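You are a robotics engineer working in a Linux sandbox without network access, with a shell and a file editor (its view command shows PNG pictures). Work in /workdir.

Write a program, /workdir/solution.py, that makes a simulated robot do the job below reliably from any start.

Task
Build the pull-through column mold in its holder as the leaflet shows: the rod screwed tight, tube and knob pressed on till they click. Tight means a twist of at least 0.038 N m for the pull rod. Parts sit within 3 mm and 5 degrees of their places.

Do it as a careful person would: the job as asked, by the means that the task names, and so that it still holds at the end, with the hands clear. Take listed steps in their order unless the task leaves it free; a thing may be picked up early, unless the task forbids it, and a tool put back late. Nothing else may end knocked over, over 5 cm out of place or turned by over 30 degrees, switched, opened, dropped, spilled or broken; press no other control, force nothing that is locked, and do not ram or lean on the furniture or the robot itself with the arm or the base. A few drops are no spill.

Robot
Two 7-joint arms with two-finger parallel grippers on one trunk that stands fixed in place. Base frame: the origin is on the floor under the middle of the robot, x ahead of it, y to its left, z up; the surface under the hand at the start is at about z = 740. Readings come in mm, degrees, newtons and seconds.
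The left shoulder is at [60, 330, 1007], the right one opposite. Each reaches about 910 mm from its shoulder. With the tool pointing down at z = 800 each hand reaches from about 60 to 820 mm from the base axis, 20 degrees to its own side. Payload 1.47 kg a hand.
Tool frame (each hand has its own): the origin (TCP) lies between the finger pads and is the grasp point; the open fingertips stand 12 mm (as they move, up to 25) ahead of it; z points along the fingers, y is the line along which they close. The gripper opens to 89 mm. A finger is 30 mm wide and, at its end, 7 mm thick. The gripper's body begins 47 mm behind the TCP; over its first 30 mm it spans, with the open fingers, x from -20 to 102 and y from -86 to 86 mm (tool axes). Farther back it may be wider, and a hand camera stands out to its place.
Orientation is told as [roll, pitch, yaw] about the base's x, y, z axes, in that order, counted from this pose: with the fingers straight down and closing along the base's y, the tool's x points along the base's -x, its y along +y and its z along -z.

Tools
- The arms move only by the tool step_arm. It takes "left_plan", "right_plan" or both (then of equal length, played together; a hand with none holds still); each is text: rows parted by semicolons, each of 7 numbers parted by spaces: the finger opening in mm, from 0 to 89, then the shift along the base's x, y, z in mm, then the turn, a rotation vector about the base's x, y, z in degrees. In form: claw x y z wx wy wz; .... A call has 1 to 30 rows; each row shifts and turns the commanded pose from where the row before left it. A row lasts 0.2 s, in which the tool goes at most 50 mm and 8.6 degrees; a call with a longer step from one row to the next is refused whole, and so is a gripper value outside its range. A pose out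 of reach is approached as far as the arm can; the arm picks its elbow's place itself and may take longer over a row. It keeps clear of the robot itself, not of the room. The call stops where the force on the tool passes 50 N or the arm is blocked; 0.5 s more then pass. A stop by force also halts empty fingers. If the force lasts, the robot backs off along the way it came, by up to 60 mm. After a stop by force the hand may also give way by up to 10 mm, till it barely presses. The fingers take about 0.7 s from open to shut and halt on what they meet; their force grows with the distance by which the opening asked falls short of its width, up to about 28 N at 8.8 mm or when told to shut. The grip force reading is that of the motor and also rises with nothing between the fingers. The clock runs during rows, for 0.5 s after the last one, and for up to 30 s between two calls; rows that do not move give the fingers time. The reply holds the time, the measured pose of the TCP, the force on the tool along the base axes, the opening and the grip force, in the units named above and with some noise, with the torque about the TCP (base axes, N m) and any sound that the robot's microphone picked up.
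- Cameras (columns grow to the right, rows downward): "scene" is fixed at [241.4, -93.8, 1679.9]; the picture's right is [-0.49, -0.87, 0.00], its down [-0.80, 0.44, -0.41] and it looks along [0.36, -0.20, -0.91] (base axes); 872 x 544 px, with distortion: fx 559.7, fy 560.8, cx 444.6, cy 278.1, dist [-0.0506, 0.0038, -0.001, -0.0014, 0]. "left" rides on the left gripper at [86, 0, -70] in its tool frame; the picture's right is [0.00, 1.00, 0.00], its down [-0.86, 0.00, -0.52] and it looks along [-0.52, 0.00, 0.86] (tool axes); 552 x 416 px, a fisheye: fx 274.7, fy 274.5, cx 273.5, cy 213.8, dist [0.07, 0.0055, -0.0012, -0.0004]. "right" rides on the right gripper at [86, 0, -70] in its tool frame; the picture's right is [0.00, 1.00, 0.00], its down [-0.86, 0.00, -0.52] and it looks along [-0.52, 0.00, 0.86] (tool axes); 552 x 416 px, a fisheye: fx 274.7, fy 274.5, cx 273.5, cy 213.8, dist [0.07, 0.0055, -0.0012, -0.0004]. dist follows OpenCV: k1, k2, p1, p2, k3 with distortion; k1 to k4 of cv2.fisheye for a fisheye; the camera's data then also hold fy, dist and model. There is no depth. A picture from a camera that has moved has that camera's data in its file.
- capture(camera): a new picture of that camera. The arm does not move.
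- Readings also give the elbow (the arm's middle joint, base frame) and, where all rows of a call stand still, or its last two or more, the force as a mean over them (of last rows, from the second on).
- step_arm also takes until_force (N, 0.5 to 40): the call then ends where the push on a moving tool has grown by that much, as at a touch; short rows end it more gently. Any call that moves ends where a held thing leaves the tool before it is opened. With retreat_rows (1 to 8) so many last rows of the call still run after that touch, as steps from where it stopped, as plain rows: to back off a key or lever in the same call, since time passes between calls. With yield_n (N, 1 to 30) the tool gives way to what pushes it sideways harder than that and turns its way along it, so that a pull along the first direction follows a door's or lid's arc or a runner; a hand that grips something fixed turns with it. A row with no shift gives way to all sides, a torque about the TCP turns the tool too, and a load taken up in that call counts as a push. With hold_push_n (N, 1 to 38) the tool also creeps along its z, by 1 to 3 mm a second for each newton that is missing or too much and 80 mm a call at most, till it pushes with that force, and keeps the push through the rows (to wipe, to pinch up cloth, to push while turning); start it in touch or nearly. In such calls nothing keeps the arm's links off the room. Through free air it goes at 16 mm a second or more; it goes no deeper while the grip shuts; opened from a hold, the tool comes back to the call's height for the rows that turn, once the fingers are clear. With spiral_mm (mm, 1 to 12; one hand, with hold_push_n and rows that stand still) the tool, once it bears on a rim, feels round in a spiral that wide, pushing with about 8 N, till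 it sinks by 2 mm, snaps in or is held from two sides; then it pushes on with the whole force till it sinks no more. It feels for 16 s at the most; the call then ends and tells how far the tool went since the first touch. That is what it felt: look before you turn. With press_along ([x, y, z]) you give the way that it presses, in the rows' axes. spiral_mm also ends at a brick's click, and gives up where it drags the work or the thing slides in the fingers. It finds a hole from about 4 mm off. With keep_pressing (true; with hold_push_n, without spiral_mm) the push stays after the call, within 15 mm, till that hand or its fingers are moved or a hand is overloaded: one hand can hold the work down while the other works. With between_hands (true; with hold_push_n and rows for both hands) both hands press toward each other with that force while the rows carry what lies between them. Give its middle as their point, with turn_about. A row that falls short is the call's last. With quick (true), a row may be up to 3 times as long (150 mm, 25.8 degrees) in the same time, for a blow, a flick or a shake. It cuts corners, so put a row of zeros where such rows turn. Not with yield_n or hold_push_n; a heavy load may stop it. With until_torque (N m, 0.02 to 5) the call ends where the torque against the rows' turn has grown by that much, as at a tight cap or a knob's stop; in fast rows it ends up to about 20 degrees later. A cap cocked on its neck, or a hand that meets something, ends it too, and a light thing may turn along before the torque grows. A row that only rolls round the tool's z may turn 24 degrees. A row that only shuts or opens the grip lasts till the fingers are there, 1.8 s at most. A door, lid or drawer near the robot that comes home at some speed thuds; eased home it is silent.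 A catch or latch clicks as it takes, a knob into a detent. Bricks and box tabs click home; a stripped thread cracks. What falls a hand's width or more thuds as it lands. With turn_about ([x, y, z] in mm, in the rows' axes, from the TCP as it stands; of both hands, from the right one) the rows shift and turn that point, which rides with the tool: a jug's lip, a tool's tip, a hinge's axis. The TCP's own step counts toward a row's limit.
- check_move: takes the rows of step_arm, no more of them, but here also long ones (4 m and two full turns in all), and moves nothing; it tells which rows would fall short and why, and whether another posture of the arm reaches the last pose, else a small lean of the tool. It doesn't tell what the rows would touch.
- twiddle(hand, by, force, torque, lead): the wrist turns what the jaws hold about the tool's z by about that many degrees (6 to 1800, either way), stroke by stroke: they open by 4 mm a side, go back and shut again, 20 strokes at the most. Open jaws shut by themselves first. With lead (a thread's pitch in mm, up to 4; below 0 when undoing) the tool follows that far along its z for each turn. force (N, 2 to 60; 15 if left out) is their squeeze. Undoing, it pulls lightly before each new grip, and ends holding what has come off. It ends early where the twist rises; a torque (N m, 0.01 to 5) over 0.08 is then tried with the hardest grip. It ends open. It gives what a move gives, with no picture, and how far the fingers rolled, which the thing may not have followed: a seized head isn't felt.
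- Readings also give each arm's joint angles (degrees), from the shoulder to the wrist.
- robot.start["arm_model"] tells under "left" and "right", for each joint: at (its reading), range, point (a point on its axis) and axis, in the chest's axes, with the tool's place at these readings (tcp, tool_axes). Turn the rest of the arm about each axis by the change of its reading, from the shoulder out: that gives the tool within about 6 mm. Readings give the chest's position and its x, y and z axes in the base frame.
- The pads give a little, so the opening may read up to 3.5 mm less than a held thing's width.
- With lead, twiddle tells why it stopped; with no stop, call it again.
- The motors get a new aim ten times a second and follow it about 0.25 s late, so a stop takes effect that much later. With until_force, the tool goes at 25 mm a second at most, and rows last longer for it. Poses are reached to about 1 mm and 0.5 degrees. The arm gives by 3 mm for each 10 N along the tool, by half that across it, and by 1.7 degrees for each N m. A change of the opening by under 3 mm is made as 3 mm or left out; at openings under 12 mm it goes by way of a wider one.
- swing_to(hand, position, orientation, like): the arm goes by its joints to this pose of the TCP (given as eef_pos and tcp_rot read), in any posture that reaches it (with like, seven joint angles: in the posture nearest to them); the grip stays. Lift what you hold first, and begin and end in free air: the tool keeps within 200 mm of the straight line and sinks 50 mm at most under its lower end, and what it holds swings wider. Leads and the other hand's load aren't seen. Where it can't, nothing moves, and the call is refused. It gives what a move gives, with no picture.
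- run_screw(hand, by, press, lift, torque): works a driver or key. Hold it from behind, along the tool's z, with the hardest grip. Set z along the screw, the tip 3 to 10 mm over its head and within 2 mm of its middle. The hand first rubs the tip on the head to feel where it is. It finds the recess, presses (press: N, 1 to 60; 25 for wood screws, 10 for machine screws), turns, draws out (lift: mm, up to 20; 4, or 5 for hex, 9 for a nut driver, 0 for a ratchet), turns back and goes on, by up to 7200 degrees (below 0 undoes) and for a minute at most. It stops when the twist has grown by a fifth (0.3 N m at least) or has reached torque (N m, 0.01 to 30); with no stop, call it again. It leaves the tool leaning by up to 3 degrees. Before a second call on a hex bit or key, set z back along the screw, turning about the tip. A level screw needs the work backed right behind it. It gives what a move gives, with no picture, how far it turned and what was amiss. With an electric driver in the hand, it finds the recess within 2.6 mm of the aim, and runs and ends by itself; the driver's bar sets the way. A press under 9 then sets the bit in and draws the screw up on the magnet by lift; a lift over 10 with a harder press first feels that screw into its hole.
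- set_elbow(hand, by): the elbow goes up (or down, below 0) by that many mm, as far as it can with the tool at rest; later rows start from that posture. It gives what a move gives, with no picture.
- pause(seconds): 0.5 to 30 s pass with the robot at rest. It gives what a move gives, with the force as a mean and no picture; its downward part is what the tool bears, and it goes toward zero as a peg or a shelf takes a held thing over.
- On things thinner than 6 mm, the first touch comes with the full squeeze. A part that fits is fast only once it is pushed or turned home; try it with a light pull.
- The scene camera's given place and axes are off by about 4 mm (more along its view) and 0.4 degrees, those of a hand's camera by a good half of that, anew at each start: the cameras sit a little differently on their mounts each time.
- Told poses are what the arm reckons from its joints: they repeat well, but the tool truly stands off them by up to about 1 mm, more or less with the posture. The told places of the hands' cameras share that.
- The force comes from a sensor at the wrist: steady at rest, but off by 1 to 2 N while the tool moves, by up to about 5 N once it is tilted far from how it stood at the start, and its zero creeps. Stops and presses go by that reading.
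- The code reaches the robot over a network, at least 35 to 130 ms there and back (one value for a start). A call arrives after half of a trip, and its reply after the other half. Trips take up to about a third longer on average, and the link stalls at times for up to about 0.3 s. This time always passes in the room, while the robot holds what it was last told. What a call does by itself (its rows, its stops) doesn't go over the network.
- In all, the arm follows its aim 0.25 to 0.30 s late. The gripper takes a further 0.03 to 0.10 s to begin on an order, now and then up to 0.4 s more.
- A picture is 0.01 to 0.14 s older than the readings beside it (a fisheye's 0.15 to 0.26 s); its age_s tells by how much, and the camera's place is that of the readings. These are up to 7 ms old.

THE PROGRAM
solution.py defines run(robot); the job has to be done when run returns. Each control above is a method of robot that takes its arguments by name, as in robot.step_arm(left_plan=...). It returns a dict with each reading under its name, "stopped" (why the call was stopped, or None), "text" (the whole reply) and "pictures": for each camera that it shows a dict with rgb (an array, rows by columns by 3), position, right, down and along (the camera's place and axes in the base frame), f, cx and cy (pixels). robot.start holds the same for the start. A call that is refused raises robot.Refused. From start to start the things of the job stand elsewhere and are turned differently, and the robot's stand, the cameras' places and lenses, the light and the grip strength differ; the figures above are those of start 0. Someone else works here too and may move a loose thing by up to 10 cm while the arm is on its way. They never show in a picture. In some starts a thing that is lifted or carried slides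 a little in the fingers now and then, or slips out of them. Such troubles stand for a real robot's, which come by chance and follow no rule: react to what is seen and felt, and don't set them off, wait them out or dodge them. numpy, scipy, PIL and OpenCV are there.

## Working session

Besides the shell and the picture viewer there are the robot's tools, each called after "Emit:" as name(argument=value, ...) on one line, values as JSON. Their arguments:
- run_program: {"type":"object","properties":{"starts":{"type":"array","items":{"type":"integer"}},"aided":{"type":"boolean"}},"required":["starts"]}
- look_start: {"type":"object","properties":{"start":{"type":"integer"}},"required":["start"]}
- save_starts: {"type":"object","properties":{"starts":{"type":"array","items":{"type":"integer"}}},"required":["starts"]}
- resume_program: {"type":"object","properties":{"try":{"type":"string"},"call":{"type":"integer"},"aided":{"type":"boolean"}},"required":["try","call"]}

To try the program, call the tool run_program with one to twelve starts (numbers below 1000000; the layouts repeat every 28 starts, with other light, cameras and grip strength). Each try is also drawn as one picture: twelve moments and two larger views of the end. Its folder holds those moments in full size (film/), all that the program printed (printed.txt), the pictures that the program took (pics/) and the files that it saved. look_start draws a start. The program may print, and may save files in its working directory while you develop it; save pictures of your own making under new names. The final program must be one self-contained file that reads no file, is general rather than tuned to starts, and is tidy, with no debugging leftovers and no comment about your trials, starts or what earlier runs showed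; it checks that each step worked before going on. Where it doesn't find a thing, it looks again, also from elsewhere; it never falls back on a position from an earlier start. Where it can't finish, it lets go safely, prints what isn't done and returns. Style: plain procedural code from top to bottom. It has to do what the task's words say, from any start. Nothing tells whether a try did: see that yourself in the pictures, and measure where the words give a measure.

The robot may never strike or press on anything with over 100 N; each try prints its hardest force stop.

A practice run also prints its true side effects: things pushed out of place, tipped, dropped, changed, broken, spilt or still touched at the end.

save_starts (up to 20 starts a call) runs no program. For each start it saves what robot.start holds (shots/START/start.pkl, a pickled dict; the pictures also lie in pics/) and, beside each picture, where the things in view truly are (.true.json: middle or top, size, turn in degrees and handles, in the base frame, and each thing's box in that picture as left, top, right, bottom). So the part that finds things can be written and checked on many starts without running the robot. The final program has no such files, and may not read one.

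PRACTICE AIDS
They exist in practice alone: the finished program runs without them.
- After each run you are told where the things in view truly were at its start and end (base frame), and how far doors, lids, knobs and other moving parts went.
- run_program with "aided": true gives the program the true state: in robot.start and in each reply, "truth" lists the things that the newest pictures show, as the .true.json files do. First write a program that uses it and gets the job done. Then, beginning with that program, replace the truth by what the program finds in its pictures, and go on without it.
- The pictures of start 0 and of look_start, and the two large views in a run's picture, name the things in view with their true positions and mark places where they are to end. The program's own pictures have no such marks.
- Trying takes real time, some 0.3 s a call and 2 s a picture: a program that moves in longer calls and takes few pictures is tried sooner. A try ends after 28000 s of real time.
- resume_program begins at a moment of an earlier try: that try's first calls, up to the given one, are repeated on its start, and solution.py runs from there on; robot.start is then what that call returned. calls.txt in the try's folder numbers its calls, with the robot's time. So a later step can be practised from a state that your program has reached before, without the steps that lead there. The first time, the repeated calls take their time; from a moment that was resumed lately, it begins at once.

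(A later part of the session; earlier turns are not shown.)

```bash
cd /workdir && cat v.py
```

```text
"""Builds the pull-through column mold in its holder, with the right hand and its camera.

Every part is found by fitting a model of it to pictures, taken with a grip that
is checked against everything else on the table, measured again in the fingers,
felt into its seat and then looked at.  Lengths are in mm and angles in degrees.
A pose is a 4 x 4 matrix; a part's own frame lies in the middle of its underside.
"""
import collections
import itertools
import types

import cv2
import numpy as np
from numpy.linalg import inv, norm
from scipy import ndimage
from scipy.spatial import KDTree
from scipy.spatial.transform import Rotation

ORDER = ["cup", "screen", "rod", "tube", "lid", "cone", "knob"]

# The outline of each thing, ring by ring: (height, radius) or (height, half x, half y).
RINGS = {
    "holder": [(0, 0, 0), (0, 44, 49), (20, 44, 49), (20, 29.7, 29.7), (10, 29.7, 29.7), (10, 0, 0)],
    "block": [(0, 0, 0), (0, 50, 24), (30, 50, 24), (30, 0, 0)],
    "cup": [(0, 0, 0), (0, 28.7, 28.7), (25, 28.7, 28.7), (25, 25.5, 25.5), (9, 25.5, 25.5),
            (9, 21.3, 21.3), (5, 21.3, 21.3), (5, 0, 0)],
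    "screen": [(0, 0, 0), (0, 21.1, 21.1), (3.8, 21.1, 21.1), (3.8, 18, 18), (3.7, 18, 18), (3.7, 7.5), (20, 7.5),
               (20, 2.9), (10, 2.9), (10, 0)],
    "rod": [(0, 0), (0, 2.5), (10, 2.5), (10, 4), (145, 4), (145, 2.5), (155, 2.5), (155, 0)],
    "tube": [(0, 22.7, 22.7), (0, 25, 25), (100, 25, 25), (100, 22.7, 22.7), (0, 22.7, 22.7), (0, 25, 25)],
    "lid": [(6, 8.5), (6, 19, 19), (0, 19, 19), (0, 21.3, 21.3), (6, 21.3, 21.3), (6, 24.8, 24.8),
            (16, 24.8, 24.8), (16, 8.5), (6, 8.5), (6, 19, 19)],
    "cone": [(0, 4.5), (0, 7.5), (14, 7.5), (14, 11.7), (17.5, 11.7), (34, 25.7), (44, 25.7), (44, 24),
             (35, 24), (16, 4.5), (0, 4.5), (0, 7.5)],
    "knob": [(0, 0), (0, 11.55), (18.5, 11.55), (19.8, 11.05), (22, 9), (22, 0)],
    "finger": [(0, 0, 0), (0, 14.5, 20), (2, 14.5, 20), (2, 15.5, 21), (7, 15.5, 21), (7, 0, 0)],
}
COLOUR = {"holder": "brown", "block": "pale", "cup": "teal", "screen": "orange", "rod": "pale",
          "tube": "pale", "lid": "teal", "cone": "pale", "knob": "black"}
# The tilts at which a thing can rest on the table, the likeliest first.
RESTS = {"holder": [0], "block": [0], "cup": [0, 90, 180], "screen": [0, 128, 180], "rod": [90], "tube": [90, 0],
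         "lid": [0, 90, 180], "cone": [0, 62, 180], "knob": [0, 90, 180]}
ROUND = ("rod", "cone", "knob")
EITHER_WAY_UP = ("rod", "tube")
# How sure a find has to be.
SURE = 1.05

DOWN = np.diag([-1.0, 1, -1, 1])
UP = np.array([0.0, 0, 1])

# What the program knows at the moment.
now = types.SimpleNamespace()


class Mishap(Exception):
    """A step that did not go as planned."""


# ---------------------------------------------------------------- geometry

def frame(shift=(0, 0, 0), turn=(0, 0, 0)):
    """The pose with this origin and this rotation vector."""
    pose = np.eye(4)
    pose[:3, :3] = cv2.Rodrigues(np.radians(np.array(turn, float)))[0]
    pose[:3, 3] = shift
    return pose


def turn_of(pose):
    return Rotation.from_matrix(pose[:3, :3]).as_rotvec(degrees=True)


def tilt_of(pose):
    return np.degrees(np.arccos(np.clip(pose[2, 2], -1, 1)))


def apply(pose, points):
    return np.asarray(points, float) @ pose[:3, :3].T + pose[:3, 3]


def unit(vectors):
    return vectors / np.maximum(norm(vectors, axis=-1, keepdims=True), 1e-9)


def loft(rings):
    """A model from its rings: pieces of edge with the faces on both sides, triangles and surface points."""
    angle = np.radians(np.arange(0, 360, 7.5))
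    circle = np.c_[np.cos(angle), np.sin(angle)]
    square = circle / np.abs(circle).max(1, keepdims=True)
    corner = np.array([np.c_[circle * ring[1] if len(ring) == 2 else square * ring[1:], np.full(48, ring[0])]
                       for ring in rings])
    beside = np.roll(corner, -1, 1)
    normal = unit(np.cross(beside[1:] - corner[:-1], corner[1:] - beside[:-1]))
    edges = [((corner[k] + beside[k]) / 2, beside[k] - corner[k], normal[k - 1], normal[k])
             for k in range(1, len(rings) - 1)]
    surface = list(corner)
    for k, rise in enumerate(np.diff(corner, axis=0)):
        count = int(norm(rise, axis=1).min() / 3) + 1
        for share in (np.arange(count) + 0.5) / count:
            surface.append(corner[k] + share * rise)
            if abs(rise[0, 2]) > 2:
                edges.append((surface[-1], rise / count, normal[k], np.roll(normal[k], 1, 0)))
    surface = np.concatenate([ring + share * (np.roll(ring, -1, 0) - ring) for share in (0, 0.33, 0.67) for ring in surface])
    surface = surface[np.unique(np.round(surface / 3), axis=0, return_index=True)[1]]
    few = corner[:, 6::12] if all(len(ring) == 3 for ring in rings) else corner
    next_few = np.roll(few, -1, 1)
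    triangles = np.concatenate([np.stack([few[:-1], next_few[:-1], next_few[1:]], 2),
                                np.stack([few[:-1], next_few[1:], few[1:]], 2)]).reshape(-1, 3, 3)
    point, along, face_a, face_b = (np.concatenate(column) for column in zip(*edges))
    corners = few.reshape(-1, 3)
    return dict(point=point, along=along, face_a=face_a, face_b=face_b, triangles=triangles, surface=surface,
                corners=corners, middle=(corners.max(0) + corners.min(0)) / 2, half=np.ptp(corners, axis=0) / 2)


MODEL = {name: loft(rings) for name, rings in RINGS.items()}


def middle_of(name, pose):
    return apply(pose, MODEL[name]["middle"])


def resting(name, tilt, yaw, place):
    """The pose of a thing that rests on the table with its middle over a place."""
    pose = frame(turn=(0, 0, yaw)) @ frame(turn=(0, tilt, 0))
    lowest = apply(pose, MODEL[name]["corners"])[:, 2].min()
    return frame([*(place[:2] - middle_of(name, pose)[:2]), now.table - lowest]) @ pose


def surfaces(names):
    return np.concatenate([np.zeros((0, 3))] + [apply(now.poses[name], MODEL[name]["surface"]) for name in names])


def fingertip(opening):
    """How far the fingertips stand ahead of the TCP."""
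    return np.sqrt(55 ** 2 - (opening / 2 - 9) ** 2) - 30


def hand_boxes(opening):
    """The hand as boxes in the tool's frame, each as its lowest and its highest corner."""
    gap, tip = opening / 2, fingertip(opening)
    finger = [(15.5, gap, gap + 7, tip - 42, tip), (8, gap, gap + 13, tip - 42, tip - 10),
              (14, gap, gap + 26, -50, tip - 36), (14, 0, gap + 41, -90, -42)]
    boxes = [[(-x, y0, z0), (x, y1, z1)] for x, y0, y1, z0, z1 in finger]
    boxes += [[(-x, -y1, z0), (x, -y0, z1)] for x, y0, y1, z0, z1 in finger]
    boxes += [[(-24, -52, -85), (24, 52, -47)], [(-38, -52, -160), (38, 52, -85)], [(-53, -17, -118), (0, 17, -83)],
              [(72, -16, -101), (109, 16, -65)], [(30, -16, -132), (90, 16, -90)], [(-45, -45, -300), (45, 45, -160)]]
    return np.array(boxes, float)


def box_corners(boxes):
    return np.stack([boxes[:, pick, [0, 1, 2]] for pick in itertools.product((0, 1), repeat=3)], 1)


# ---------------------------------------------------------------- pictures

def project(view, points):
    """Where points in the camera's frame lie in its picture."""
    off_axis = np.hypot(points[..., 0], points[..., 1])
    angle = np.arctan2(off_axis, points[..., 2])
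    bent = angle * np.polyval([*view["dist"][3::-1], 1], angle ** 2) / np.maximum(off_axis, 1e-9)
    return points[..., :2] * bent[..., None] * (view["f"], view["fy"]) + (view["cx"], view["cy"])


def to_camera(view):
    return inv(view["tool"] @ now.mount)


def pixels(view, points):
    return project(view, apply(to_camera(view), points))


def value_at(image, places):
    """An image's values at these pixels, and those of its border for pixels outside of it."""
    places = np.clip(places + 0.5, 0, (image.shape[1] - 1, image.shape[0] - 1)).astype(int)
    return image[places[..., 1], places[..., 0]]


def outline(places):
    return cv2.convexHull(places.astype(np.float32))[:, 0]


def silhouette(view, name, pose):
    return outline(pixels(view, apply(pose, MODEL[name]["corners"]))).round().astype(int)


def ramp(values, low, high):
    return np.clip((values - low) / (high - low), 0, 1)


def develop(view, margin=5):
    """Balance a picture on the table's wood, sort its pixels by colour and mark those the hand leaves free."""
    view["image"] = cv2.GaussianBlur(view["rgb"] * np.float32((110, 90, 60) / now.wood), (0, 0), 0.7)
    red, green, blue = np.log((cv2.GaussianBlur(view["image"], (0, 0), 0.7) + 1) / np.float32((111, 91, 61))).transpose(2, 0, 1)
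    tape = ramp(blue - green, 0.45, 0.55) * ramp(green - red, 0.25, 0.35)
    teal = ramp(green - red, 0.35, 0.55) * (1 - tape)
    orange = ramp(red - blue, 0.22, 0.42) * ramp(red - green, 0.05, 0.15)
    brown = ramp(red + 0.7 * blue - 1.7 * green, 0.03, 0.12) * ramp(green, -0.2, -0.5) * (1 - orange)
    plain = (1 - teal) * (1 - orange) * (1 - brown)
    dark = ramp(green - 0.7 * (blue - red), -0.65, -0.9)
    pale = ramp(blue - red, 0.14, 0.3)
    view.update(teal=teal, orange=orange, brown=brown, black=(1 - teal) * (1 - 0.4 * np.maximum(brown, orange)) * ramp(green - 0.7 * (blue - red), -0.5, -0.85),
                pale=plain * pale * (1 - tape) * ramp(green, -0.9, -0.6),
                table=np.maximum(plain * (1 - pale) * (1 - dark), cv2.dilate(tape, np.ones((5, 5)))))
    hand = np.ones(red.shape, np.uint8)
    cv2.circle(hand, (int(view["cx"]), int(view["cy"])), 325, 0, -1)
    for corners in box_corners(hand_boxes(view["opening"])[:8]):
        cv2.fillConvexPoly(hand, outline(project(view, apply(inv(now.mount), corners))).astype(int), 1)
    hand[int(project(view, apply(inv(now.mount), (17, 0, -47)))[1]):] = 1
    view["free"] = np.float32(1 - cv2.dilate(hand, np.ones((2 * margin + 1,) * 2, np.uint8)))
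    view["free"][[0, -1]] = view["free"][:, [0, -1]] = 0


def finger_poses(opening):
    """The poses of both fingers' models in the tool's frame."""
    return [frame((0, side * opening / 2, fingertip(opening) - 21), (-90 * side, 0, 0)) for side in (-1, 1)]


def hidden(points, triangles):
    """Which points lie behind one of the triangles, all in the camera's frame."""
    side_a, side_b, back = triangles[:, 1] - triangles[:, 0], triangles[:, 2] - triangles[:, 0], -triangles[:, 0]
    normal = np.cross(side_a, side_b)
    facing = -points @ normal.T
    facing[np.abs(facing) < 1e-9] = 1e-9
    a = points @ np.cross(side_b, back).T / facing
    b = points @ np.cross(back, side_a).T / facing
    share = (back * normal).sum(1) / facing
    return ((a >= 0) & (b >= 0) & (a + b <= 1) & (share > 0) & (share < 1 - 0.6 / norm(points, axis=1)[:, None])).any(1)


def edges_in_view(view, name, pose, others):
    """The pieces of a model's outline and creases that a picture should show; the pose is in the camera's frame."""
    model = MODEL[name]
    sight = unit(inv(pose)[:3, 3] - model["point"])
    a, b = (sight * model["face_a"]).sum(1), (sight * model["face_b"]).sum(1)
    crease = (model["face_a"] * model["face_b"]).sum(1) < 0.85
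    shown = ((a > 0) != (b > 0)) | (crease & (np.minimum(a, b) > 0.12))
    points = apply(pose, model["point"])
    if name == "finger":
        shown &= (apply(now.mount, points)[:, 2] > fingertip(view["opening"]) - 22) & (model["point"][:, 2] != 2)
    else:
        shown &= value_at(view["free"], project(view, points)) > 0
    shown = np.flatnonzero(shown)
    for other, where in [(name, pose)] + [(other, to_camera(view) @ where) for other, where in others.items()]:
        off = norm(np.cross(unit(points[shown]), middle_of(other, where)), axis=1)
        near = off < norm(MODEL[other]["half"])
        shown = np.setdiff1d(shown, shown[near][hidden(points[shown[near]], apply(where, MODEL[other]["triangles"]))])
    return model["point"][shown], model["along"][shown]


def match_edges(view, points, alongs, reach):
    """For each piece of edge: the picture's nearest edge, the way across it, its clearness and the piece's length."""
    start, end = project(view, points - alongs / 2), project(view, points + alongs / 2)
    place, along = project(view, points), unit(end - start)
    across = along[:, ::-1] * (-1, 1)
    steps = np.arange(-reach - 1, reach + 1.1, 0.5)
    profile = 0
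    for aside in (-1.5, 0, 1.5):
        line = np.float32((place + aside * along)[:, None] + steps[:, None] * across[:, None])
        profile = profile + cv2.remap(view["image"], line, None, cv2.INTER_CUBIC, borderMode=cv2.BORDER_REPLICATE) / 3
    slope = norm(profile[:, 2:] - profile[:, :-2], axis=2)
    peak = (slope[:, 1:-1] >= slope[:, 2:]) & (slope[:, 1:-1] > slope[:, :-2])
    worth = peak * np.sqrt(slope[:, 1:-1]) * np.exp(-(steps[2:-2] / reach) ** 2)
    best = worth.argmax(1)
    before, top, after = (slope[np.arange(len(best)), best + k] for k in range(3))
    offset = steps[best + 2] + np.clip(0.25 * (before - after) / np.minimum(before - 2 * top + after, -1e-6), -1, 1)
    return (place + offset[:, None] * across, across, ramp(top, 1.5, 8) * (worth.max(1) > 0),
            np.minimum(norm(end - start, axis=1), 6))


def align(items, poses_for, leeway, reaches):
    """Vary some numbers, from zero and within about their leeway, till models lie on the pictures' edges.

    An item is a picture, a model's name and the things that may hide it; poses_for gives each item's pose in
    the camera's frame.  Returns the numbers and, for each item, the lengths of edge that fit and that do not.
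    """
    numbers = np.zeros(len(leeway))
    stiffness = np.diag(np.array(leeway, float) ** -2)
    lengths = np.zeros((len(items), 2))
    for reach in reaches:
        poses = poses_for(numbers)
        if reach in (reaches[0], 2):
            edges = {k: edges_in_view(view, name, poses[k], others) for k, (view, name, others) in enumerate(items)}
            edges = {k: edge for k, edge in edges.items() if len(edge[0])}
        if not edges:
            return numbers, lengths
        found, across, clear, length = map(np.concatenate, zip(*(
            match_edges(items[k][0], apply(poses[k], point), along @ poses[k][:3, :3].T, reach)
            for k, (point, along) in edges.items())))

        def misses(trial):
            moved = poses_for(trial)
            places = np.concatenate([project(items[k][0], apply(moved[k], edge[0])) for k, edge in edges.items()])
            return ((places - found) * across).sum(1)

        miss = misses(numbers)
        gradient = np.array([misses(numbers + step) - miss for step in 0.01 * np.eye(len(numbers))]).T / 0.01
        for _ in range(4):
            weight = clear * length / 3 / (1 + (4 * miss / reach) ** 2)
            change = -np.linalg.solve(gradient.T * weight @ gradient + stiffness,
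                                      gradient.T @ (weight * miss) + stiffness @ numbers)
            numbers, miss = numbers + change, miss + gradient @ change
    owner = np.concatenate([np.full(len(edge[0]), k) for k, edge in edges.items()])
    good = clear * (np.abs(miss) < 0.9)
    np.add.at(lengths, owner, np.c_[good, 1 - good] * length[:, None])
< truncated lines 305-362 >
..., view, shifts):
    """For each shift of the rod, which has no colour of its own: how clearly a picture shows both its ends over the cup."""
    near_side = 2.5 * unit(inv(to_camera(view) @ pose)[:3, 3] * (1, 1, 0))

    def along(image, heights, side):
        return value_at(image, pixels(view, apply(pose, np.outer(heights, UP) + side) + shifts[:, None])).mean(1)

    coloured = np.maximum(view["teal"], view["orange"])
    top = norm(along(view["image"], (151, 153), -near_side) - along(view["image"], (156.5, 158), -near_side), axis=1)
    tip = along(coloured, range(-14, -2, 2), near_side) - along(coloured, range(2, 26, 4), near_side)
    return along(view["free"], [158], -near_side) * ramp(top, 10, 60) + tip


def likeness(name, poses, view, shifts):
    """For each pose and each shift of a part: how well its edges and its colour agree with a picture, in pixels of edge."""
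    nearness, camera = edge_nearness(view), to_camera(view)
    scores = []
    for pose in poses:
        points, alongs = edges_in_view(view, name, camera @ pose, now.poses)
        run = pixels(view, apply(pose, points + alongs / 2)) - pixels(view, apply(pose, points - alongs / 2))
        ways = np.round(np.arctan2(run[:, 1], run[:, 0]) * 8 / np.pi).astype(int) % 8
        places = pixels(view, apply(pose, points) + shifts[:, None])
        near = value_at(view["free"], places) * (value_at(nearness, places)[:, np.arange(len(ways)), ways] - 0.35)
        lengths = np.minimum(norm(run, axis=1), 8)
        if name == "rod":
            scores.append(near @ (lengths * (np.abs(points[:, 2] - 85) > 50)) + 25 * rod_ends(pose, view, shifts))
        else:
            scores.append(near @ lengths + 100 * overlap(name, pose, [view], shifts))
    return np.array(scores)


def best_overlap(name, poses, views, shifts, on_table=False):
    """The best of some poses, each with each of some shifts, and its score."""
    scores = np.array([overlap(name, pose, views, shifts, on_table) for pose in poses]) - 0.001 * norm(shifts, axis=1)
    pose, shift = np.unravel_index(scores.argmax(), scores.shape)
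    return frame(shifts[shift]) @ poses[pose], scores.max()


def grid(*axes):
    return np.stack(np.meshgrid(*axes, indexing="ij"), -1).reshape(-1, len(axes)).astype(float)


def turned(name, pose, turn):
    """A thing's pose after a turn about its middle."""
    middle = middle_of(name, pose)
    return frame(middle, turn) @ frame(-middle) @ pose


def flipped(name, pose):
    return turned(name, pose, 180 * pose[:3, 0])


# ---------------------------------------------------------------- finding things on the table

FLOOR_X, FLOOR_Y = np.arange(160, 1100, 4), np.arange(-900, 300, 4)
FLOOR_SHAPE = (len(FLOOR_X), len(FLOOR_Y))


def mosaic(views, colour, height, doubt=0.3):
    """How much of a colour the pictures show over each cell of the table at a height; less where few of them show it."""
    cells = grid(FLOOR_X, FLOOR_Y, [height])
    total = count = 0
    for view in views:
        places = pixels(view, cells)
        free = value_at(view["free"], places)
        total, count = total + free * value_at(view[colour], places), count + free
    return (total / (count + doubt)).reshape(FLOOR_SHAPE)


def without_others(view, name):
    """A picture in which the other known parts no longer count for this thing's colour."""
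    colour = view[COLOUR[name]].copy()
    for other, pose in now.poses.items():
        if other not in (name, "rod") and COLOUR[other] == COLOUR[name]:
            cv2.fillConvexPoly(colour, silhouette(view, other, pose), 0.2)
    return {**view, COLOUR[name]: colour}


def supported(name, pose):
    """Whether a thing in this pose touches the table or another known thing, and is not sunk in the table."""
    points = apply(pose, MODEL[name]["surface"])
    height = points[:, 2].min() - now.table
    return height > -4 and (height < 5 or KDTree(points).query(surfaces(set(now.poses) - {name}), distance_upper_bound=6)[0].min() < 6)


def settle(name, pose, views):
    """Fit a thing that lies flat or, if the pictures clearly say so, leans on something; returns its pose and the evidence."""
    flat, _, evidence = max((fit(name, pose, views, (10, 10, 1, 0.01, 0.01, 10), reaches=(*first, 2, 1.5, 1.5))
                             for first in ((7, 5, 3), (2,))), key=lambda result: result[2])
    flat[2, 3] = pose[2, 3]
    leaning, _, more = fit(name, pose, views, (8, 8, 8, 10, 10, 10), reaches=(7, 7, 5, 3, 2, 1.5, 1.5))
    return (leaning, more - 0.2) if more - 0.2 > evidence and supported(name, leaning) else (flat, evidence)


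def search(name, views, floor):
    """The pose in which the pictures show a thing on the table, or None, and how sure that is."""
    model = MODEL[name]
    views = [without_others(view, name) for view in views]
    seen = floor * mosaic(views, COLOUR[name], now.table + min(2 * model["half"][2], 35) - 5)
    size = model["half"][1] / 4
    blobs = ndimage.gaussian_filter(seen, size / 2) - ndimage.gaussian_filter(seen, size * 1.6)
    peaks = np.argwhere((blobs == ndimage.maximum_filter(blobs, int(1.5 * size) + 1)) & (blobs > 0.1))
    span = model["half"].max() * np.linspace(-0.48, 0.48, 9)
    guesses = []
    for i, j in sorted(peaks, key=lambda peak: -blobs[tuple(peak)])[:10]:
        place = np.array([FLOOR_X[i], FLOOR_Y[j], now.table])
        near = [view for view in views if value_at(view["free"], pixels(view, place))]
        on_holder = name in ORDER and norm(place - now.poses["holder"][:3, 3]) < 60
        for tilt in RESTS[name]:
            period = 360 if tilt % 180 else 1 if name in ROUND else 90 if name in ORDER else 180
            poses = [resting(name, tilt, yaw, place) for yaw in range(0, period, 15)]
            shifts = grid(span, span, (0, 10, 20) if on_holder else [0])
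            guesses.append((*best_overlap(name, poses, near, shifts, True), near, tilt))
    results = [(None, 0)]
    for pose, score, near, tilt in sorted(guesses, key=lambda guess: -guess[1])[:12]:
        if score > max(0.2, max(sure for _, sure in results) - 1):
            poses = [turned(name, pose, (0, 0, yaw)) for yaw in (0, -4, 4, -8, 8)]
            pose, score = best_overlap(name, poses, near, grid(span / 3, span / 3, [0]), True)
            pose, evidence = settle(name, pose, near)
            results.append((pose, score + 0.7 * evidence + 0.05 * (tilt == RESTS[name][0])))
    return max(results, key=lambda result: result[1])


def pointing(direction):
    """The least turn that brings the upward axis into some direction."""
    return frame(turn=unit(np.cross(UP, direction)) * np.degrees(np.arccos(unit(direction)[2])))


def brightest(volume, levels, spacing, count):
    """The places of the highest peaks in a volume over the table."""
    peaks = np.argwhere((volume == ndimage.maximum_filter(volume, spacing)) & (volume > 0.4 * volume.max()))
    i, j, k = peaks[np.argsort(-volume[tuple(peaks.T)])[:count]].T
    return np.c_[FLOOR_X[i], FLOOR_Y[j], now.table + levels[k]]


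def search_askew(name, views, floor):
    """Like search, for a part that may lean in any way on other things."""
    views = [without_others(view, name) for view in views]
    levels = np.arange(4, 200, 8)
    seen = np.stack([floor * mosaic(views, COLOUR[name], now.table + level, 1) for level in levels], -1)
    size = MODEL[name]["half"].mean() / np.array([4, 4, 8])
    blobs = ndimage.gaussian_filter(seen ** 2, size / 2) - ndimage.gaussian_filter(seen ** 2, size * 1.6)
    heights, yaws = np.linspace(-0.995, 0.995, 150), 137.5 * np.arange(150)
    turns = [frame(turn=(0, 0, yaw)) @ frame(turn=(0, np.degrees(np.arccos(height)), 0)) @ frame(turn=(0, 0, spin))
             for height, yaw in zip(heights, yaws) for spin in range(0, 1 if name in ROUND else 90, 15)]
    steps = grid(*[(0, -1, 1)] * 3)
    results = [(None, 0)]
    for place in brightest(blobs, levels, 9, 4):
        near = [view for view in views if value_at(view["free"], pixels(view, place))]
        guesses = [best_overlap(name, [frame(place) @ turn @ frame(-MODEL[name]["middle"])], near, 4 * steps) for turn in turns]
        for pose, score in sorted(guesses, key=lambda guess: -guess[1])[:12]:
            if score > max(0.25, max(sure for _, sure in results) - 1.2):
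                for step in (8, 4):
                    pose, score = best_overlap(name, [turned(name, pose, step * turn) for turn in steps], near, step / 3 * steps)
                pose, _, evidence = fit(name, pose, near, (5, 5, 5, 8, 8, 8), reaches=(6, 4, 3, 2, 1.5, 1.5))
                if supported(name, pose):
                    results.append((pose, score + 0.7 * (evidence - 0.2)))
    return max(results, key=lambda result: result[1])


def rod_in_block(views):
    """The rod's pose if it stands in one of the block's holes, or None, and how sure that is."""
    results = [(None, 0)]
    for x in (-31.5, 31.5) if "block" in now.poses else ():
        hole = frame((*apply(now.poses["block"], (x, 0, 0))[:2], now.table + 22))
        for lean, yaw in [(0, 0)] + [(4, yaw) for yaw in range(0, 360, 30)]:
            pose = hole @ frame(turn=(0, 0, yaw)) @ frame(turn=(0, lean, 0)) @ frame(-18 * UP)
            pose, share, _ = fit("rod", pose, views, (1, 1, 0.5, 0.5, 0.5, 0.01), reaches=(3, 2, 1.5))
            results.append((pose, 2.3 * share))
    return max(results, key=lambda result: result[1])


def thin_things(view):
    """How much each pixel looks like thin bare metal."""
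    thick = cv2.dilate(cv2.morphologyEx(view["pale"], cv2.MORPH_OPEN, np.ones((13, 13))), np.ones((9, 9)))
    return without_others(view, "rod")["pale"] * (view["table"] < 1) * (1 - 0.8 * thick)


def rod_fallen(views, floor):
    """The pose of a fallen rod, from a line in space on which all pictures show something thin, and how sure that is."""
    levels = np.arange(0, 160, 4)
    marked = [{**view, "thin": thin_things(view)} for view in views]
    seen = np.stack([floor * mosaic(marked, "thin", now.table + level, 1.5) for level in levels], -1)
    peaks = brightest(ndimage.gaussian_filter(seen, 0.7), levels, 5, 250)
    start, end = peaks[np.argwhere(np.abs(norm(peaks - peaks[:, None], axis=2) - 95) < 55).T]
    along = unit(end - start)
    lines = start[:, None] + along[:, None] * np.arange(-112, 156, 4)[:, None]
    values = ndimage.map_coordinates(seen, ((lines - (FLOOR_X[0], FLOOR_Y[0], now.table)) / 4).T, order=1).T
    scores = ndimage.uniform_filter1d(values, 38, mode="constant")
    results, tried = [(None, 0)], np.zeros((1, 3))
    for k in np.argsort(-scores.max(1))[:2000]:
        middle = lines[k, scores[k].argmax()]
        if norm(middle - tried, axis=1).min() > 6 and len(results) < 9:
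            tried = np.r_[tried, [middle]]
            pose = frame(middle) @ pointing(along[k] * np.copysign(1, along[k, 2])) @ frame(-MODEL["rod"]["middle"])
            pose, share, evidence = fit("rod", pose, views, (4, 4, 6, 3, 3, 0.01), pose, reaches=(5, 4, 3, 2, 1.5, 1.5))
            if supported("rod", pose) and middle_of("rod", pose)[2] > now.table + 2:
                trace("line", middle, along[k], scores[k].max(), middle_of("rod", pose), tilt_of(pose), share, evidence)
                results.append((pose, 1.2 * (scores[k].max() + share)))
    return max(results, key=lambda result: result[1])


def table_cells(views):
    """The cells of the table's top up to its near and its right edge, and those of them free of large things."""
    wood = ndimage.gaussian_filter(mosaic(views, "table", now.table), 2) > 0.5
    near = np.argmax(wood.mean(1) > 0.55)
    side = np.argmax(wood[near:near + 90].mean(0) > 0.55)
    table = np.zeros(FLOOR_SHAPE, bool)
    table[near + 3:, side + 3:] = True
    patches, _ = ndimage.label(table & ~ndimage.grey_opening(~wood & table, 30))
    return table, patches == np.bincount(patches[patches > 0]).argmax()


def map_clutter(views, table):
    """Points on whatever else stands on the table: all that no picture shows to be open air or a known thing."""
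    levels = np.arange(3, 290, 6)
    cells = grid(FLOOR_X, FLOOR_Y, [now.table])
    height = np.where(ndimage.binary_erosion(table, iterations=3), levels[-1], 0).ravel()
    ranges = []
    for view in views:
        reach = np.float32(view["table"] > 0.5) * 1e4
        for name, pose in now.poses.items():
            patch = np.zeros(reach.shape, np.uint8)
            cv2.fillConvexPoly(patch, silhouette(view, name, pose), 1)
            far = norm(apply(to_camera(view) @ pose, MODEL[name]["corners"]), axis=1).max()
            reach = np.maximum(reach, cv2.dilate(patch, np.ones((5, 5))) * (far + 10))
        ranges.append(reach * view["free"])
    for level in levels[:-1]:
        for view, reach in zip(views, ranges):
            solid = np.flatnonzero(height > level)
            points = apply(to_camera(view), cells[solid] + (0, 0, level))
            height[solid[norm(points, axis=1) < value_at(reach, project(view, points))]] = level
    height = ndimage.grey_closing(ndimage.grey_opening(height.reshape(FLOOR_SHAPE), 3), 5)
    lean = 3 * FLOOR_X[:, None]  # the leaflets lean away, which no picture from the front can show
    height = np.minimum(height, np.minimum.accumulate(np.maximum(height, 12) - lean) + lean)
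    now.open_floor = table & (height < 5)
    solid = height[:, :, None] > levels
    solid[:, :, 1:] |= solid[:, :, :-1]
    i, j, k = np.nonzero(solid & ~ndimage.binary_erosion(solid, border_value=1))
    now.clutter = np.c_[FLOOR_X[i], FLOOR_Y[j], now.table + levels[k]]


def wood_colour(views):
    """The usual colour of the table in some pictures."""
    colours = []
    for view in views:
        places = pixels(view, grid(range(400, 750, 12), range(-650, -50, 12), [now.table]))
        colours.append(value_at(view["rgb"], places[((places > 10) & (places < (540, 235))).all(1)]))
    return np.median(np.concatenate(colours), 0)


def calibrate(views):
    """Fit the camera's place on the hand, and the holder's on the table, to pictures of the holder and the fingers."""
    mount, holder = now.mount, now.poses["holder"]
    items = [(view, "holder", {}) for view in views] + [(view, "finger", {}) for view in views for _ in (0, 1)]

    def corrected(numbers):
        return mount @ frame(numbers[:3], numbers[3:6]), frame(numbers[6:9]) @ holder @ frame(turn=(0, 0, numbers[9]))

    def poses_for(numbers):
        camera, pose = corrected(numbers)
        return ([inv(view["tool"] @ camera) @ pose for view in views]
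                + [inv(camera) @ finger for view in views for finger in finger_poses(view["opening"])])

    numbers, lengths = align(items, poses_for, (4, 4, 4, 1, 1, 1, 10, 10, 10, 5), (12, 8, 5, 3, 2, 1.5, 1.5))
    now.mount, now.poses["holder"] = corrected(numbers)
    trace("calibrate", now.mount[:3, 3], numbers[3:6], now.poses["holder"][:3, 3], turn_of(now.poses["holder"])[2], lengths[:, 0] / (lengths.sum(1) + 1))
    return lengths[:, 0].sum() / (lengths.sum() + 1)
```

```bash
cd /workdir && cat p.py dev.py chaos.py summ.py
```

```text
# ---------------------------------------------------------------- planning

SHOULDER = np.array([60.0, -330, 1007])
WIDE = 89
STAND_OFF = 65

# The ways to grip each part: its width there, the opening that holds it and the one that is then read (cup and
# cone are soft), and some spots, the best first: a height on its axis, and how far the fingers reach beyond that.
Grip = collections.namedtuple("Grip", "width asked held spots")
GRIPS = {
    "cup": [Grip(57.4, 48, 49.5, [(19, 7), (19, 4), (19, 1), (9, 5)])],
    "screen": [Grip(15, 0, 14.6, [(15, 5), (15, 2)]), Grip(42.2, 0, 42.2, [(2, 4)])],
    "rod": [Grip(8, 0, 8, [(135, 18), (125, 8), (125, 2)])],
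    "tube": [Grip(50, 0, 50, [(72, 15), (72, 8), (88, 8), (55, 12)])],
    "lid": [Grip(50, 0, 50.3, [(11, 4), (11, 2), (11, 0)])],
    "cone": [Grip(51.4, 47, 50, [(39, 8), (39, 4), (30, 5), (30, 0)])],
    "knob": [Grip(23.7, 0, 23.7, [(12, 6), (12, 2), (8, -2)])],
}
# The tilts at which a part is let go on the table, so that it comes to rest no worse than it lay.
PARKED = {"cup": [0, 90], "screen": [0, 45, 128], "rod": [90], "tube": [90], "lid": [0, 90], "cone": [0, 62, 90], "knob": [0, 90]}

# The rims that each part passes on its way in, from the top down: the thing that bears the rim, the rim's
# height on that thing, and how far the part then still sinks.
RIMS = {"cup": [("holder", 20, 10)], "screen": [("cup", 9, 4)], "rod": [("screen", 20, 4)],
        "tube": [("cup", 25, 15)], "lid": [("tube", 100, 6)], "cone": [("rod", 145, 55), ("lid", 16, 14)],
        "knob": [("rod", 155, 9)]}
# How far a part sinks beyond that when it is screwed or pressed home.
HOME = {"rod": 6, "tube": 1, "knob": 1}


def hand_pose(place, yaw=180, tilt=(0, 0)):
    return frame(place, (*tilt, 0)) @ frame(turn=(0, 0, yaw)) @ DOWN


def raised(pose, height):
    return frame(height * UP) @ pose


def backed(tool, distance=STAND_OFF):
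    return tool @ frame(-distance * UP)


def yaw_of(pose):
    return np.degrees(np.arctan2(pose[1, 0] - pose[0, 1], pose[0, 0] + pose[1, 1]))


def bearing(tool):
    return np.degrees(np.arctan2(*(tool[:3, 3] - SHOULDER)[1::-1]))


def numbers_of(tool):
    """A tool pose as its place, its yaw within the wrist's range and its tilt."""
    tilt = unit(np.cross(tool[:3, 2], UP)) * tilt_of(tool @ DOWN)
    return np.r_[tool[:3, 3], (yaw_of(tool @ DOWN) - bearing(tool)) % 360 + bearing(tool), tilt[:2]]


def path_through(tools, step, turn=7):
    """Tool poses that lead from the first of some through the others, in even steps."""
    path = [tools[0]]
    for start, end in itertools.pairwise(map(numbers_of, tools)):
        count = int(max(norm((end - start)[:3]) / step, norm((end - start)[3:]) / turn)) + 1
        path += [hand_pose(row[:3], row[3], row[4:]) for row in np.linspace(start, end, count + 1)[1:]]
    return path


def strain(tool):
    """How near a tool pose lies to a limit of the right arm: under 1 if it is safely within reach."""
    ahead = tool[:3, 2]
    forearm = flange = backed(tool, 246.6)[:3, 3] - SHOULDER
    for _ in range(3):
        outward = unit(forearm - forearm @ ahead * ahead)
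        wrist = flange - 76.3 * outward
        line, length = unit(wrist), norm(wrist)
        droop = np.arccos(min((length ** 2 + 351.1 ** 2 - 297.7 ** 2) / (2 * length * 351.1), 1)) + np.radians(12.75)
        forearm = np.cos(droop) * line - np.sin(droop) * unit(UP - line[2] * line)
    bend, roll = np.degrees(np.arccos(np.clip((forearm @ ahead, outward @ tool[:3, 0]), -1, 1)))
    twist = abs(numbers_of(tool)[3] - bearing(tool) - 180)
    return max((length - 520) / 120, (48 - bend) / 30, roll / 160, twist / 140, (350 - norm(wrist[:2])) / 150,
               (260 - wrist[0]) / 150, tilt_of(tool @ DOWN) / 70)


def obstacles(*ignored):
    return np.r_[now.clutter, surfaces(name for name in now.poses if name not in ignored)]


def clearance(boxes, pose, points):
    """The least distance, up to 20 mm, from boxes in a pose's frame to some points."""
    points = apply(inv(pose), points)
    points = points[((points > boxes.min((0, 1)) - 20) & (points < boxes.max((0, 1)) + 20)).all(1)]
    return norm(np.maximum(np.maximum(boxes[:, :1] - points, points - boxes[:, 1:]), 0), axis=2).min(initial=20)


def headroom(boxes, pose):
    return apply(pose, box_corners(boxes))[..., 2].min() - now.table


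def seat_pose(name, rim=-1):
    """Where a part comes to lie, upright under one of the rims that it passes."""
    base, height, depth = RIMS[name][rim]
    return frame(apply(now.poses[base], height * UP) - depth * UP, (0, 0, yaw_of(now.poses[base])))


def top_of_column():
    return max(apply(now.poses[name], MODEL[name]["corners"])[:, 2].max() for name in ["holder", *now.built])


def best_hand(name, grip, hold, poses, lift, loose, fixed):
    """The best way to apply a grip to a part in one of some poses: its cost, the tool's pose, the opening and that pose.

    The hold is the tool's pose in the part's frame, up to the part's symmetry.  The hand keeps well away from
    loose points, may come close to fixed ones, and can lift the part that far.
    """
    width, _, held, _ = grip
    options = []
    for pose, turn in itertools.product(poses, range(0, 360, 15 if name in ROUND else 90)):
        tool = pose @ frame(turn=(0, 0, turn)) @ hold
        if tool[2, 2] < -0.3 and headroom(hand_boxes(held), tool) > 1.5 and strain(tool) < 1:
            worst = max(strain(tool), strain(backed(tool)), strain(raised(tool, lift)))
            if worst < 1:
                options.append((worst ** 4 + abs(numbers_of(tool)[3] - 180) / 600, tool, pose))
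    best = (np.inf, None, None, None)
    for cost, tool, pose in sorted(options, key=lambda option: option[0]):
        if cost + 0.37 >= best[0]:
            break
        own = np.r_[fixed, apply(pose, MODEL[name]["surface"])]
        if clearance(hand_boxes(held), tool, fixed) < 1.2:
            continue
        for play in (14, 7):
            swept = hand_boxes(width + play) - [STAND_OFF * UP, 0 * UP]
            if clearance(swept, tool, own) > 1.2:
                room = min(clearance(np.r_[swept, hand_boxes(held), hand_boxes(WIDE) - STAND_OFF * UP], tool, loose), 15)
                total = cost + 4 / max(room, 0.01) + 1.5 / play
                if room > 1.5 and total < best[0]:
                    best = (total, tool, width + play, pose)
    return best


def holds_for(name):
    """All ways to hold a part, as cost, grip and the tool's pose in the part's frame; the last take it with a corner of the pads."""
    holds = []
    for kind, grip in enumerate(GRIPS[name]):
        spots = [(height, depth, 0) for height, depth in grip.spots]
        spots += [(grip.spots[0][0], depth, side * (15.5 - depth)) for depth in (5, 2.5, 1.5) for side in (-1, 1)]
        for (rank, (height, depth, aside)), pitch in itertools.product(enumerate(spots), range(-165, 181, 15)):
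            if depth > 0 or abs(abs(pitch) - 90) > 20:
                hold = frame(height * UP, (0, pitch, 0)) @ DOWN @ frame((aside, 0, depth - fingertip(grip.held)))
                holds.append((3 * kind + 0.25 * rank + abs(aside) / 5 + (pitch / 50) ** 2 + abs(pitch) / 60, grip, hold))
    return sorted(holds, key=lambda option: option[0])


def plan_move(name, goals, lift, ignored=()):
    """The best way to take a part to one of some poses, or None."""
    pose, fixed = now.poses[name], ["holder", *now.built]
    starts = [pose, flipped(name, pose)] if name in EITHER_WAY_UP else [pose]
    loose, fixed = obstacles(name, *fixed, *ignored), surfaces(fixed)
    best, plan = np.inf, None
    for cost, grip, hold in holds_for(name):
        if cost + 0.75 < best:
            take_cost, take, opening, start = best_hand(name, grip, hold, starts, 45, loose, fixed)
            if cost + take_cost + 0.37 < best:
                put_cost, put, release, goal = best_hand(name, grip, hold, goals, lift, loose, fixed)
                if cost + take_cost + put_cost < best:
                    best = cost + take_cost + put_cost
                    plan = types.SimpleNamespace(name=name, grip=grip, hold=hold, start=start, take=take, opening=opening,
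                                                 goal=goal, put=put, release=release)
    trace("plan", name, best, plan and (numbers_of(plan.take), plan.opening, numbers_of(plan.put), plan.release, plan.hold[:3, 3]))
    return plan


def parking_places(name):
    """Some open places on the table that the hand reaches with ease, the best first."""
    floor = now.open_floor.copy()
    taken = surfaces(set(now.poses) - {name})
    floor[np.clip(np.searchsorted(FLOOR_X, taken[:, 0]), 0, len(FLOOR_X) - 1),
          np.clip(np.searchsorted(FLOOR_Y, taken[:, 1]), 0, len(FLOOR_Y) - 1)] = False
    cells = grid(FLOOR_X, FLOOR_Y)
    room = np.minimum(4 * ndimage.distance_transform_edt(floor).ravel(), 110)
    worth = room - np.abs(norm(cells - SHOULDER[:2], axis=1) - 500) / 3 - np.abs(cells[:, 1] - SHOULDER[1]) / 10
    places = []
    for _ in range(3):
        places.append(cells[worth.argmax()])
        worth[norm(cells - places[-1], axis=1) < 80] = -np.inf
    return places


def parking_moves(name, tilts):
    """Ways to set a part down in the open at one of some tilts, the best first."""
    for tilt, place in itertools.product(tilts, parking_places(name)):
        goals = [resting(name, tilt, yaw, place) for yaw in range(0, 360 if tilt else 1, 45)]
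        while plan := plan_move(name, goals, 45):
            yield plan
            goals = [goal for goal in goals if goal is not plan.goal]


def next_move(name):
    """The move that brings a part to its seat, or else one that turns it over or clears the way for that."""
    seat = seat_pose(name)
    lift = top_of_column() + 25 - seat[2, 3]
    plan = plan_move(name, [seat], lift)
    if plan:
        return plan, True
    ends = np.array([middle_of(name, now.poses[name]), seat[:3, 3]])[:, :2]
    beside = [other for other in ORDER if other in now.poses and other not in (name, *now.built)
              and norm(ends - middle_of(other, now.poses[other])[:2], axis=1).min() < 170]
    for part in (name, *beside):
        if part == name or plan_move(name, [seat], lift, [part]):
            for plan in parking_moves(part, PARKED[part]):
                before, now.poses[part] = now.poses[part], plan.goal
                helps = plan_move(name, [seat], lift)
                now.poses[part] = before
                if helps:
                    return plan, False
    for part in (name, *beside):
        pose = now.poses[part]
        for plan in parking_moves(part, sorted({*PARKED[part], *RESTS[part]})):
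            if tilt_of(plan.goal) < tilt_of(pose) - 30 or norm(middle_of(part, plan.goal) - middle_of(part, pose)) > 50:
                return plan, False
    raise Mishap(f"no grip reaches the {name}")


def route(goal):
    """Two tool poses by way of which the hand and its load get to a goal, as directly as leaves room."""
    points = obstacles(now.load)

    def room(tool):
        shapes = [(hand_boxes(now.opening), tool)]
        if now.load:
            model = MODEL[now.load]
            shapes.append((np.array([[model["middle"] - model["half"], model["middle"] + model["half"]]]), tool @ now.held))
        return min(min(clearance(boxes, pose, points), headroom(boxes, pose)) for boxes, pose in shapes)

    wanted = min(15, room(now.aim), room(goal)) - 1
    options = []
    for rise, pull in sorted(itertools.product((0, 30, 70, 120, 180, 250), (0, 50, 110)), key=sum):
        height = max(now.aim[2, 3], goal[2, 3], min(max(now.aim[2, 3], goal[2, 3]) + rise, 1080))
        vias = [frame((*pull * unit((SHOULDER - tool[:3, 3])[:2]), height - tool[2, 3])) @ tool for tool in (now.aim, goal)]
        path = path_through([now.aim, *vias, goal], 25)[1:]
        options.append((min(min(room(tool), wanted + 200 * (1.05 - strain(tool))) for tool in path), vias))
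        if options[-1][0] >= wanted:
            break
    trace("route", rise, pull, wanted, options[-1][0])
    return max(options, key=lambda option: option[0])[1]


import pickle, time, traceback
np.set_printoptions(precision=2, suppress=True, linewidth=250)
def fmt(a):
    if isinstance(a, (float, np.floating)): return '%.2f' % a
    if isinstance(a, np.ndarray): return '[' + ' '.join('%.2f' % x for x in a.ravel()) + ']'
    if isinstance(a, (list, tuple)): return '(' + ' '.join(map(fmt, a)) + ')'
    return str(a)
def trace(*a):
    line = '%d ' % getattr(getattr(now, 'robot', None), 'n', 0) + ' '.join(map(fmt, a))
    with open('log.txt', 'a') as f: f.write(line + '\n')
class Rec:
    def __init__(s, robot, n=0):
        s.r = robot; s.start = robot.start; s.Refused = robot.Refused; s.n = n
        s.f = open('rec.pkl', 'wb'); pickle.dump(('start', {'n': n}, dict(robot.start)), s.f)
    def __getattr__(s, k):
        def call(**kw):
            r = getattr(s.r, k)(**kw); s.n += 1
            pickle.dump((k, kw, dict(r)), s.f); s.f.flush()
            if r.get('stopped') and 'changed by' not in r['stopped']: trace('STOP', r['stopped'][:150])
            if r.get('heard'): trace('HEARD', r['heard'])
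            return r
        return call
def state():
    return {k: tuple(v) if k == 'grip' else v for k, v in now.__dict__.items() if k != 'robot'}
def snapped(fn):
    def call(*a, **kw):
        with open('snaps.pkl', 'ab') as f: pickle.dump((now.robot.n, fn.__name__, [x for x in a if isinstance(x, str)], state()), f)
        return fn(*a, **kw)
    return call
for _k in ('bring', 'screw_tight', 'press_home', 'take_stock', 'feel_in', 'inspect', 'locate', 'recover', 'next_move'):
    globals()[_k] = snapped(globals()[_k])
_run = run
def run(robot):
    try: _run(Rec(robot))
    except Exception: print(traceback.format_exc()[-900:]); trace('CRASH')


import sys
CHAOS = dict.fromkeys(ORDER, 1)
_travel = travel
def travel(goal):
    if now.load and sys._getframe(1).f_code.co_name == 'feel_in' and CHAOS.get(now.load, 0) > 0:
        CHAOS[now.load] -= 1
        rng = np.random.default_rng(int(abs(now.tool[:3, 3].sum() * 1000)))
        path = path_through([now.aim, *route(goal), goal], 45)
        k = min(int(rng.uniform(0.1, 1.15) * len(path)), len(path) - 1)
        rows = [" ".join(f"{x:.3f}" for x in (now.claw if i < k - 1 else min(now.grip.width + 14, 89), *(b - a)[:3, 3], *turn_of(b @ inv(a)))) for i, (a, b) in enumerate(itertools.pairwise(path[:k + 2]))]
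        now.aim = path[:k + 2][-1]; now.claw = min(now.grip.width + 14, 89)
        trace('DROP', now.load, k, len(path), (path[k] @ now.held)[:3, 3] - seat_pose(now.load)[:3, 3])
        send(rows + [f'{now.claw} 0 0 0 0 0 0'] * 2)
    _travel(goal)
import sys,glob,re
for d in sorted(glob.glob(f'/workdir/runs/{sys.argv[1]}*'),key=lambda d:int(d.split('start')[1])):
    L=[l.rstrip().split(' ',2) for l in open(d+'/log.txt')];out=[];k_=0;f=''
    for l in L:
        n,k=l[:2];r=l[2] if len(l)>2 else ''
        if k=='feel': k_+=1
        elif k=='press': f=re.findall(r'\[(.*?)\]',r)[1].split()[2][:-3]
        elif k=='seated': out.append(r.split()[0]+':%d/%.1f'%(k_,float(r.split()[1])));k_=0
        elif k=='MISHAP': out.append(f'<<{n} {r}>>') if 'slipped' not in r else out.append(f'<<{n} slip>>')
        elif k=='STOP' and 'twist at' not in r and 'left the tool' not in r: out.append(f'<{n} STOP {r[:90]}>')
        elif k=='HEARD': out.append('*'+r+f);f=''
        elif k in('bump','CRASH','DROP'): out.append(f'<{n} {k} {r}>')
        elif k=='load':
            v=[list(map(float,x.split())) for x in re.findall(r'\[(.*?)\]',r)]
            if max(map(abs,v[0]))>1.5 or max(map(abs,v[1]))>1.5 or float(r.split()[-1])<.4: out.append(f'<{n} load {r}>')
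    print(d.split('_')[-1],L[-1][0],' '.join(out))
```

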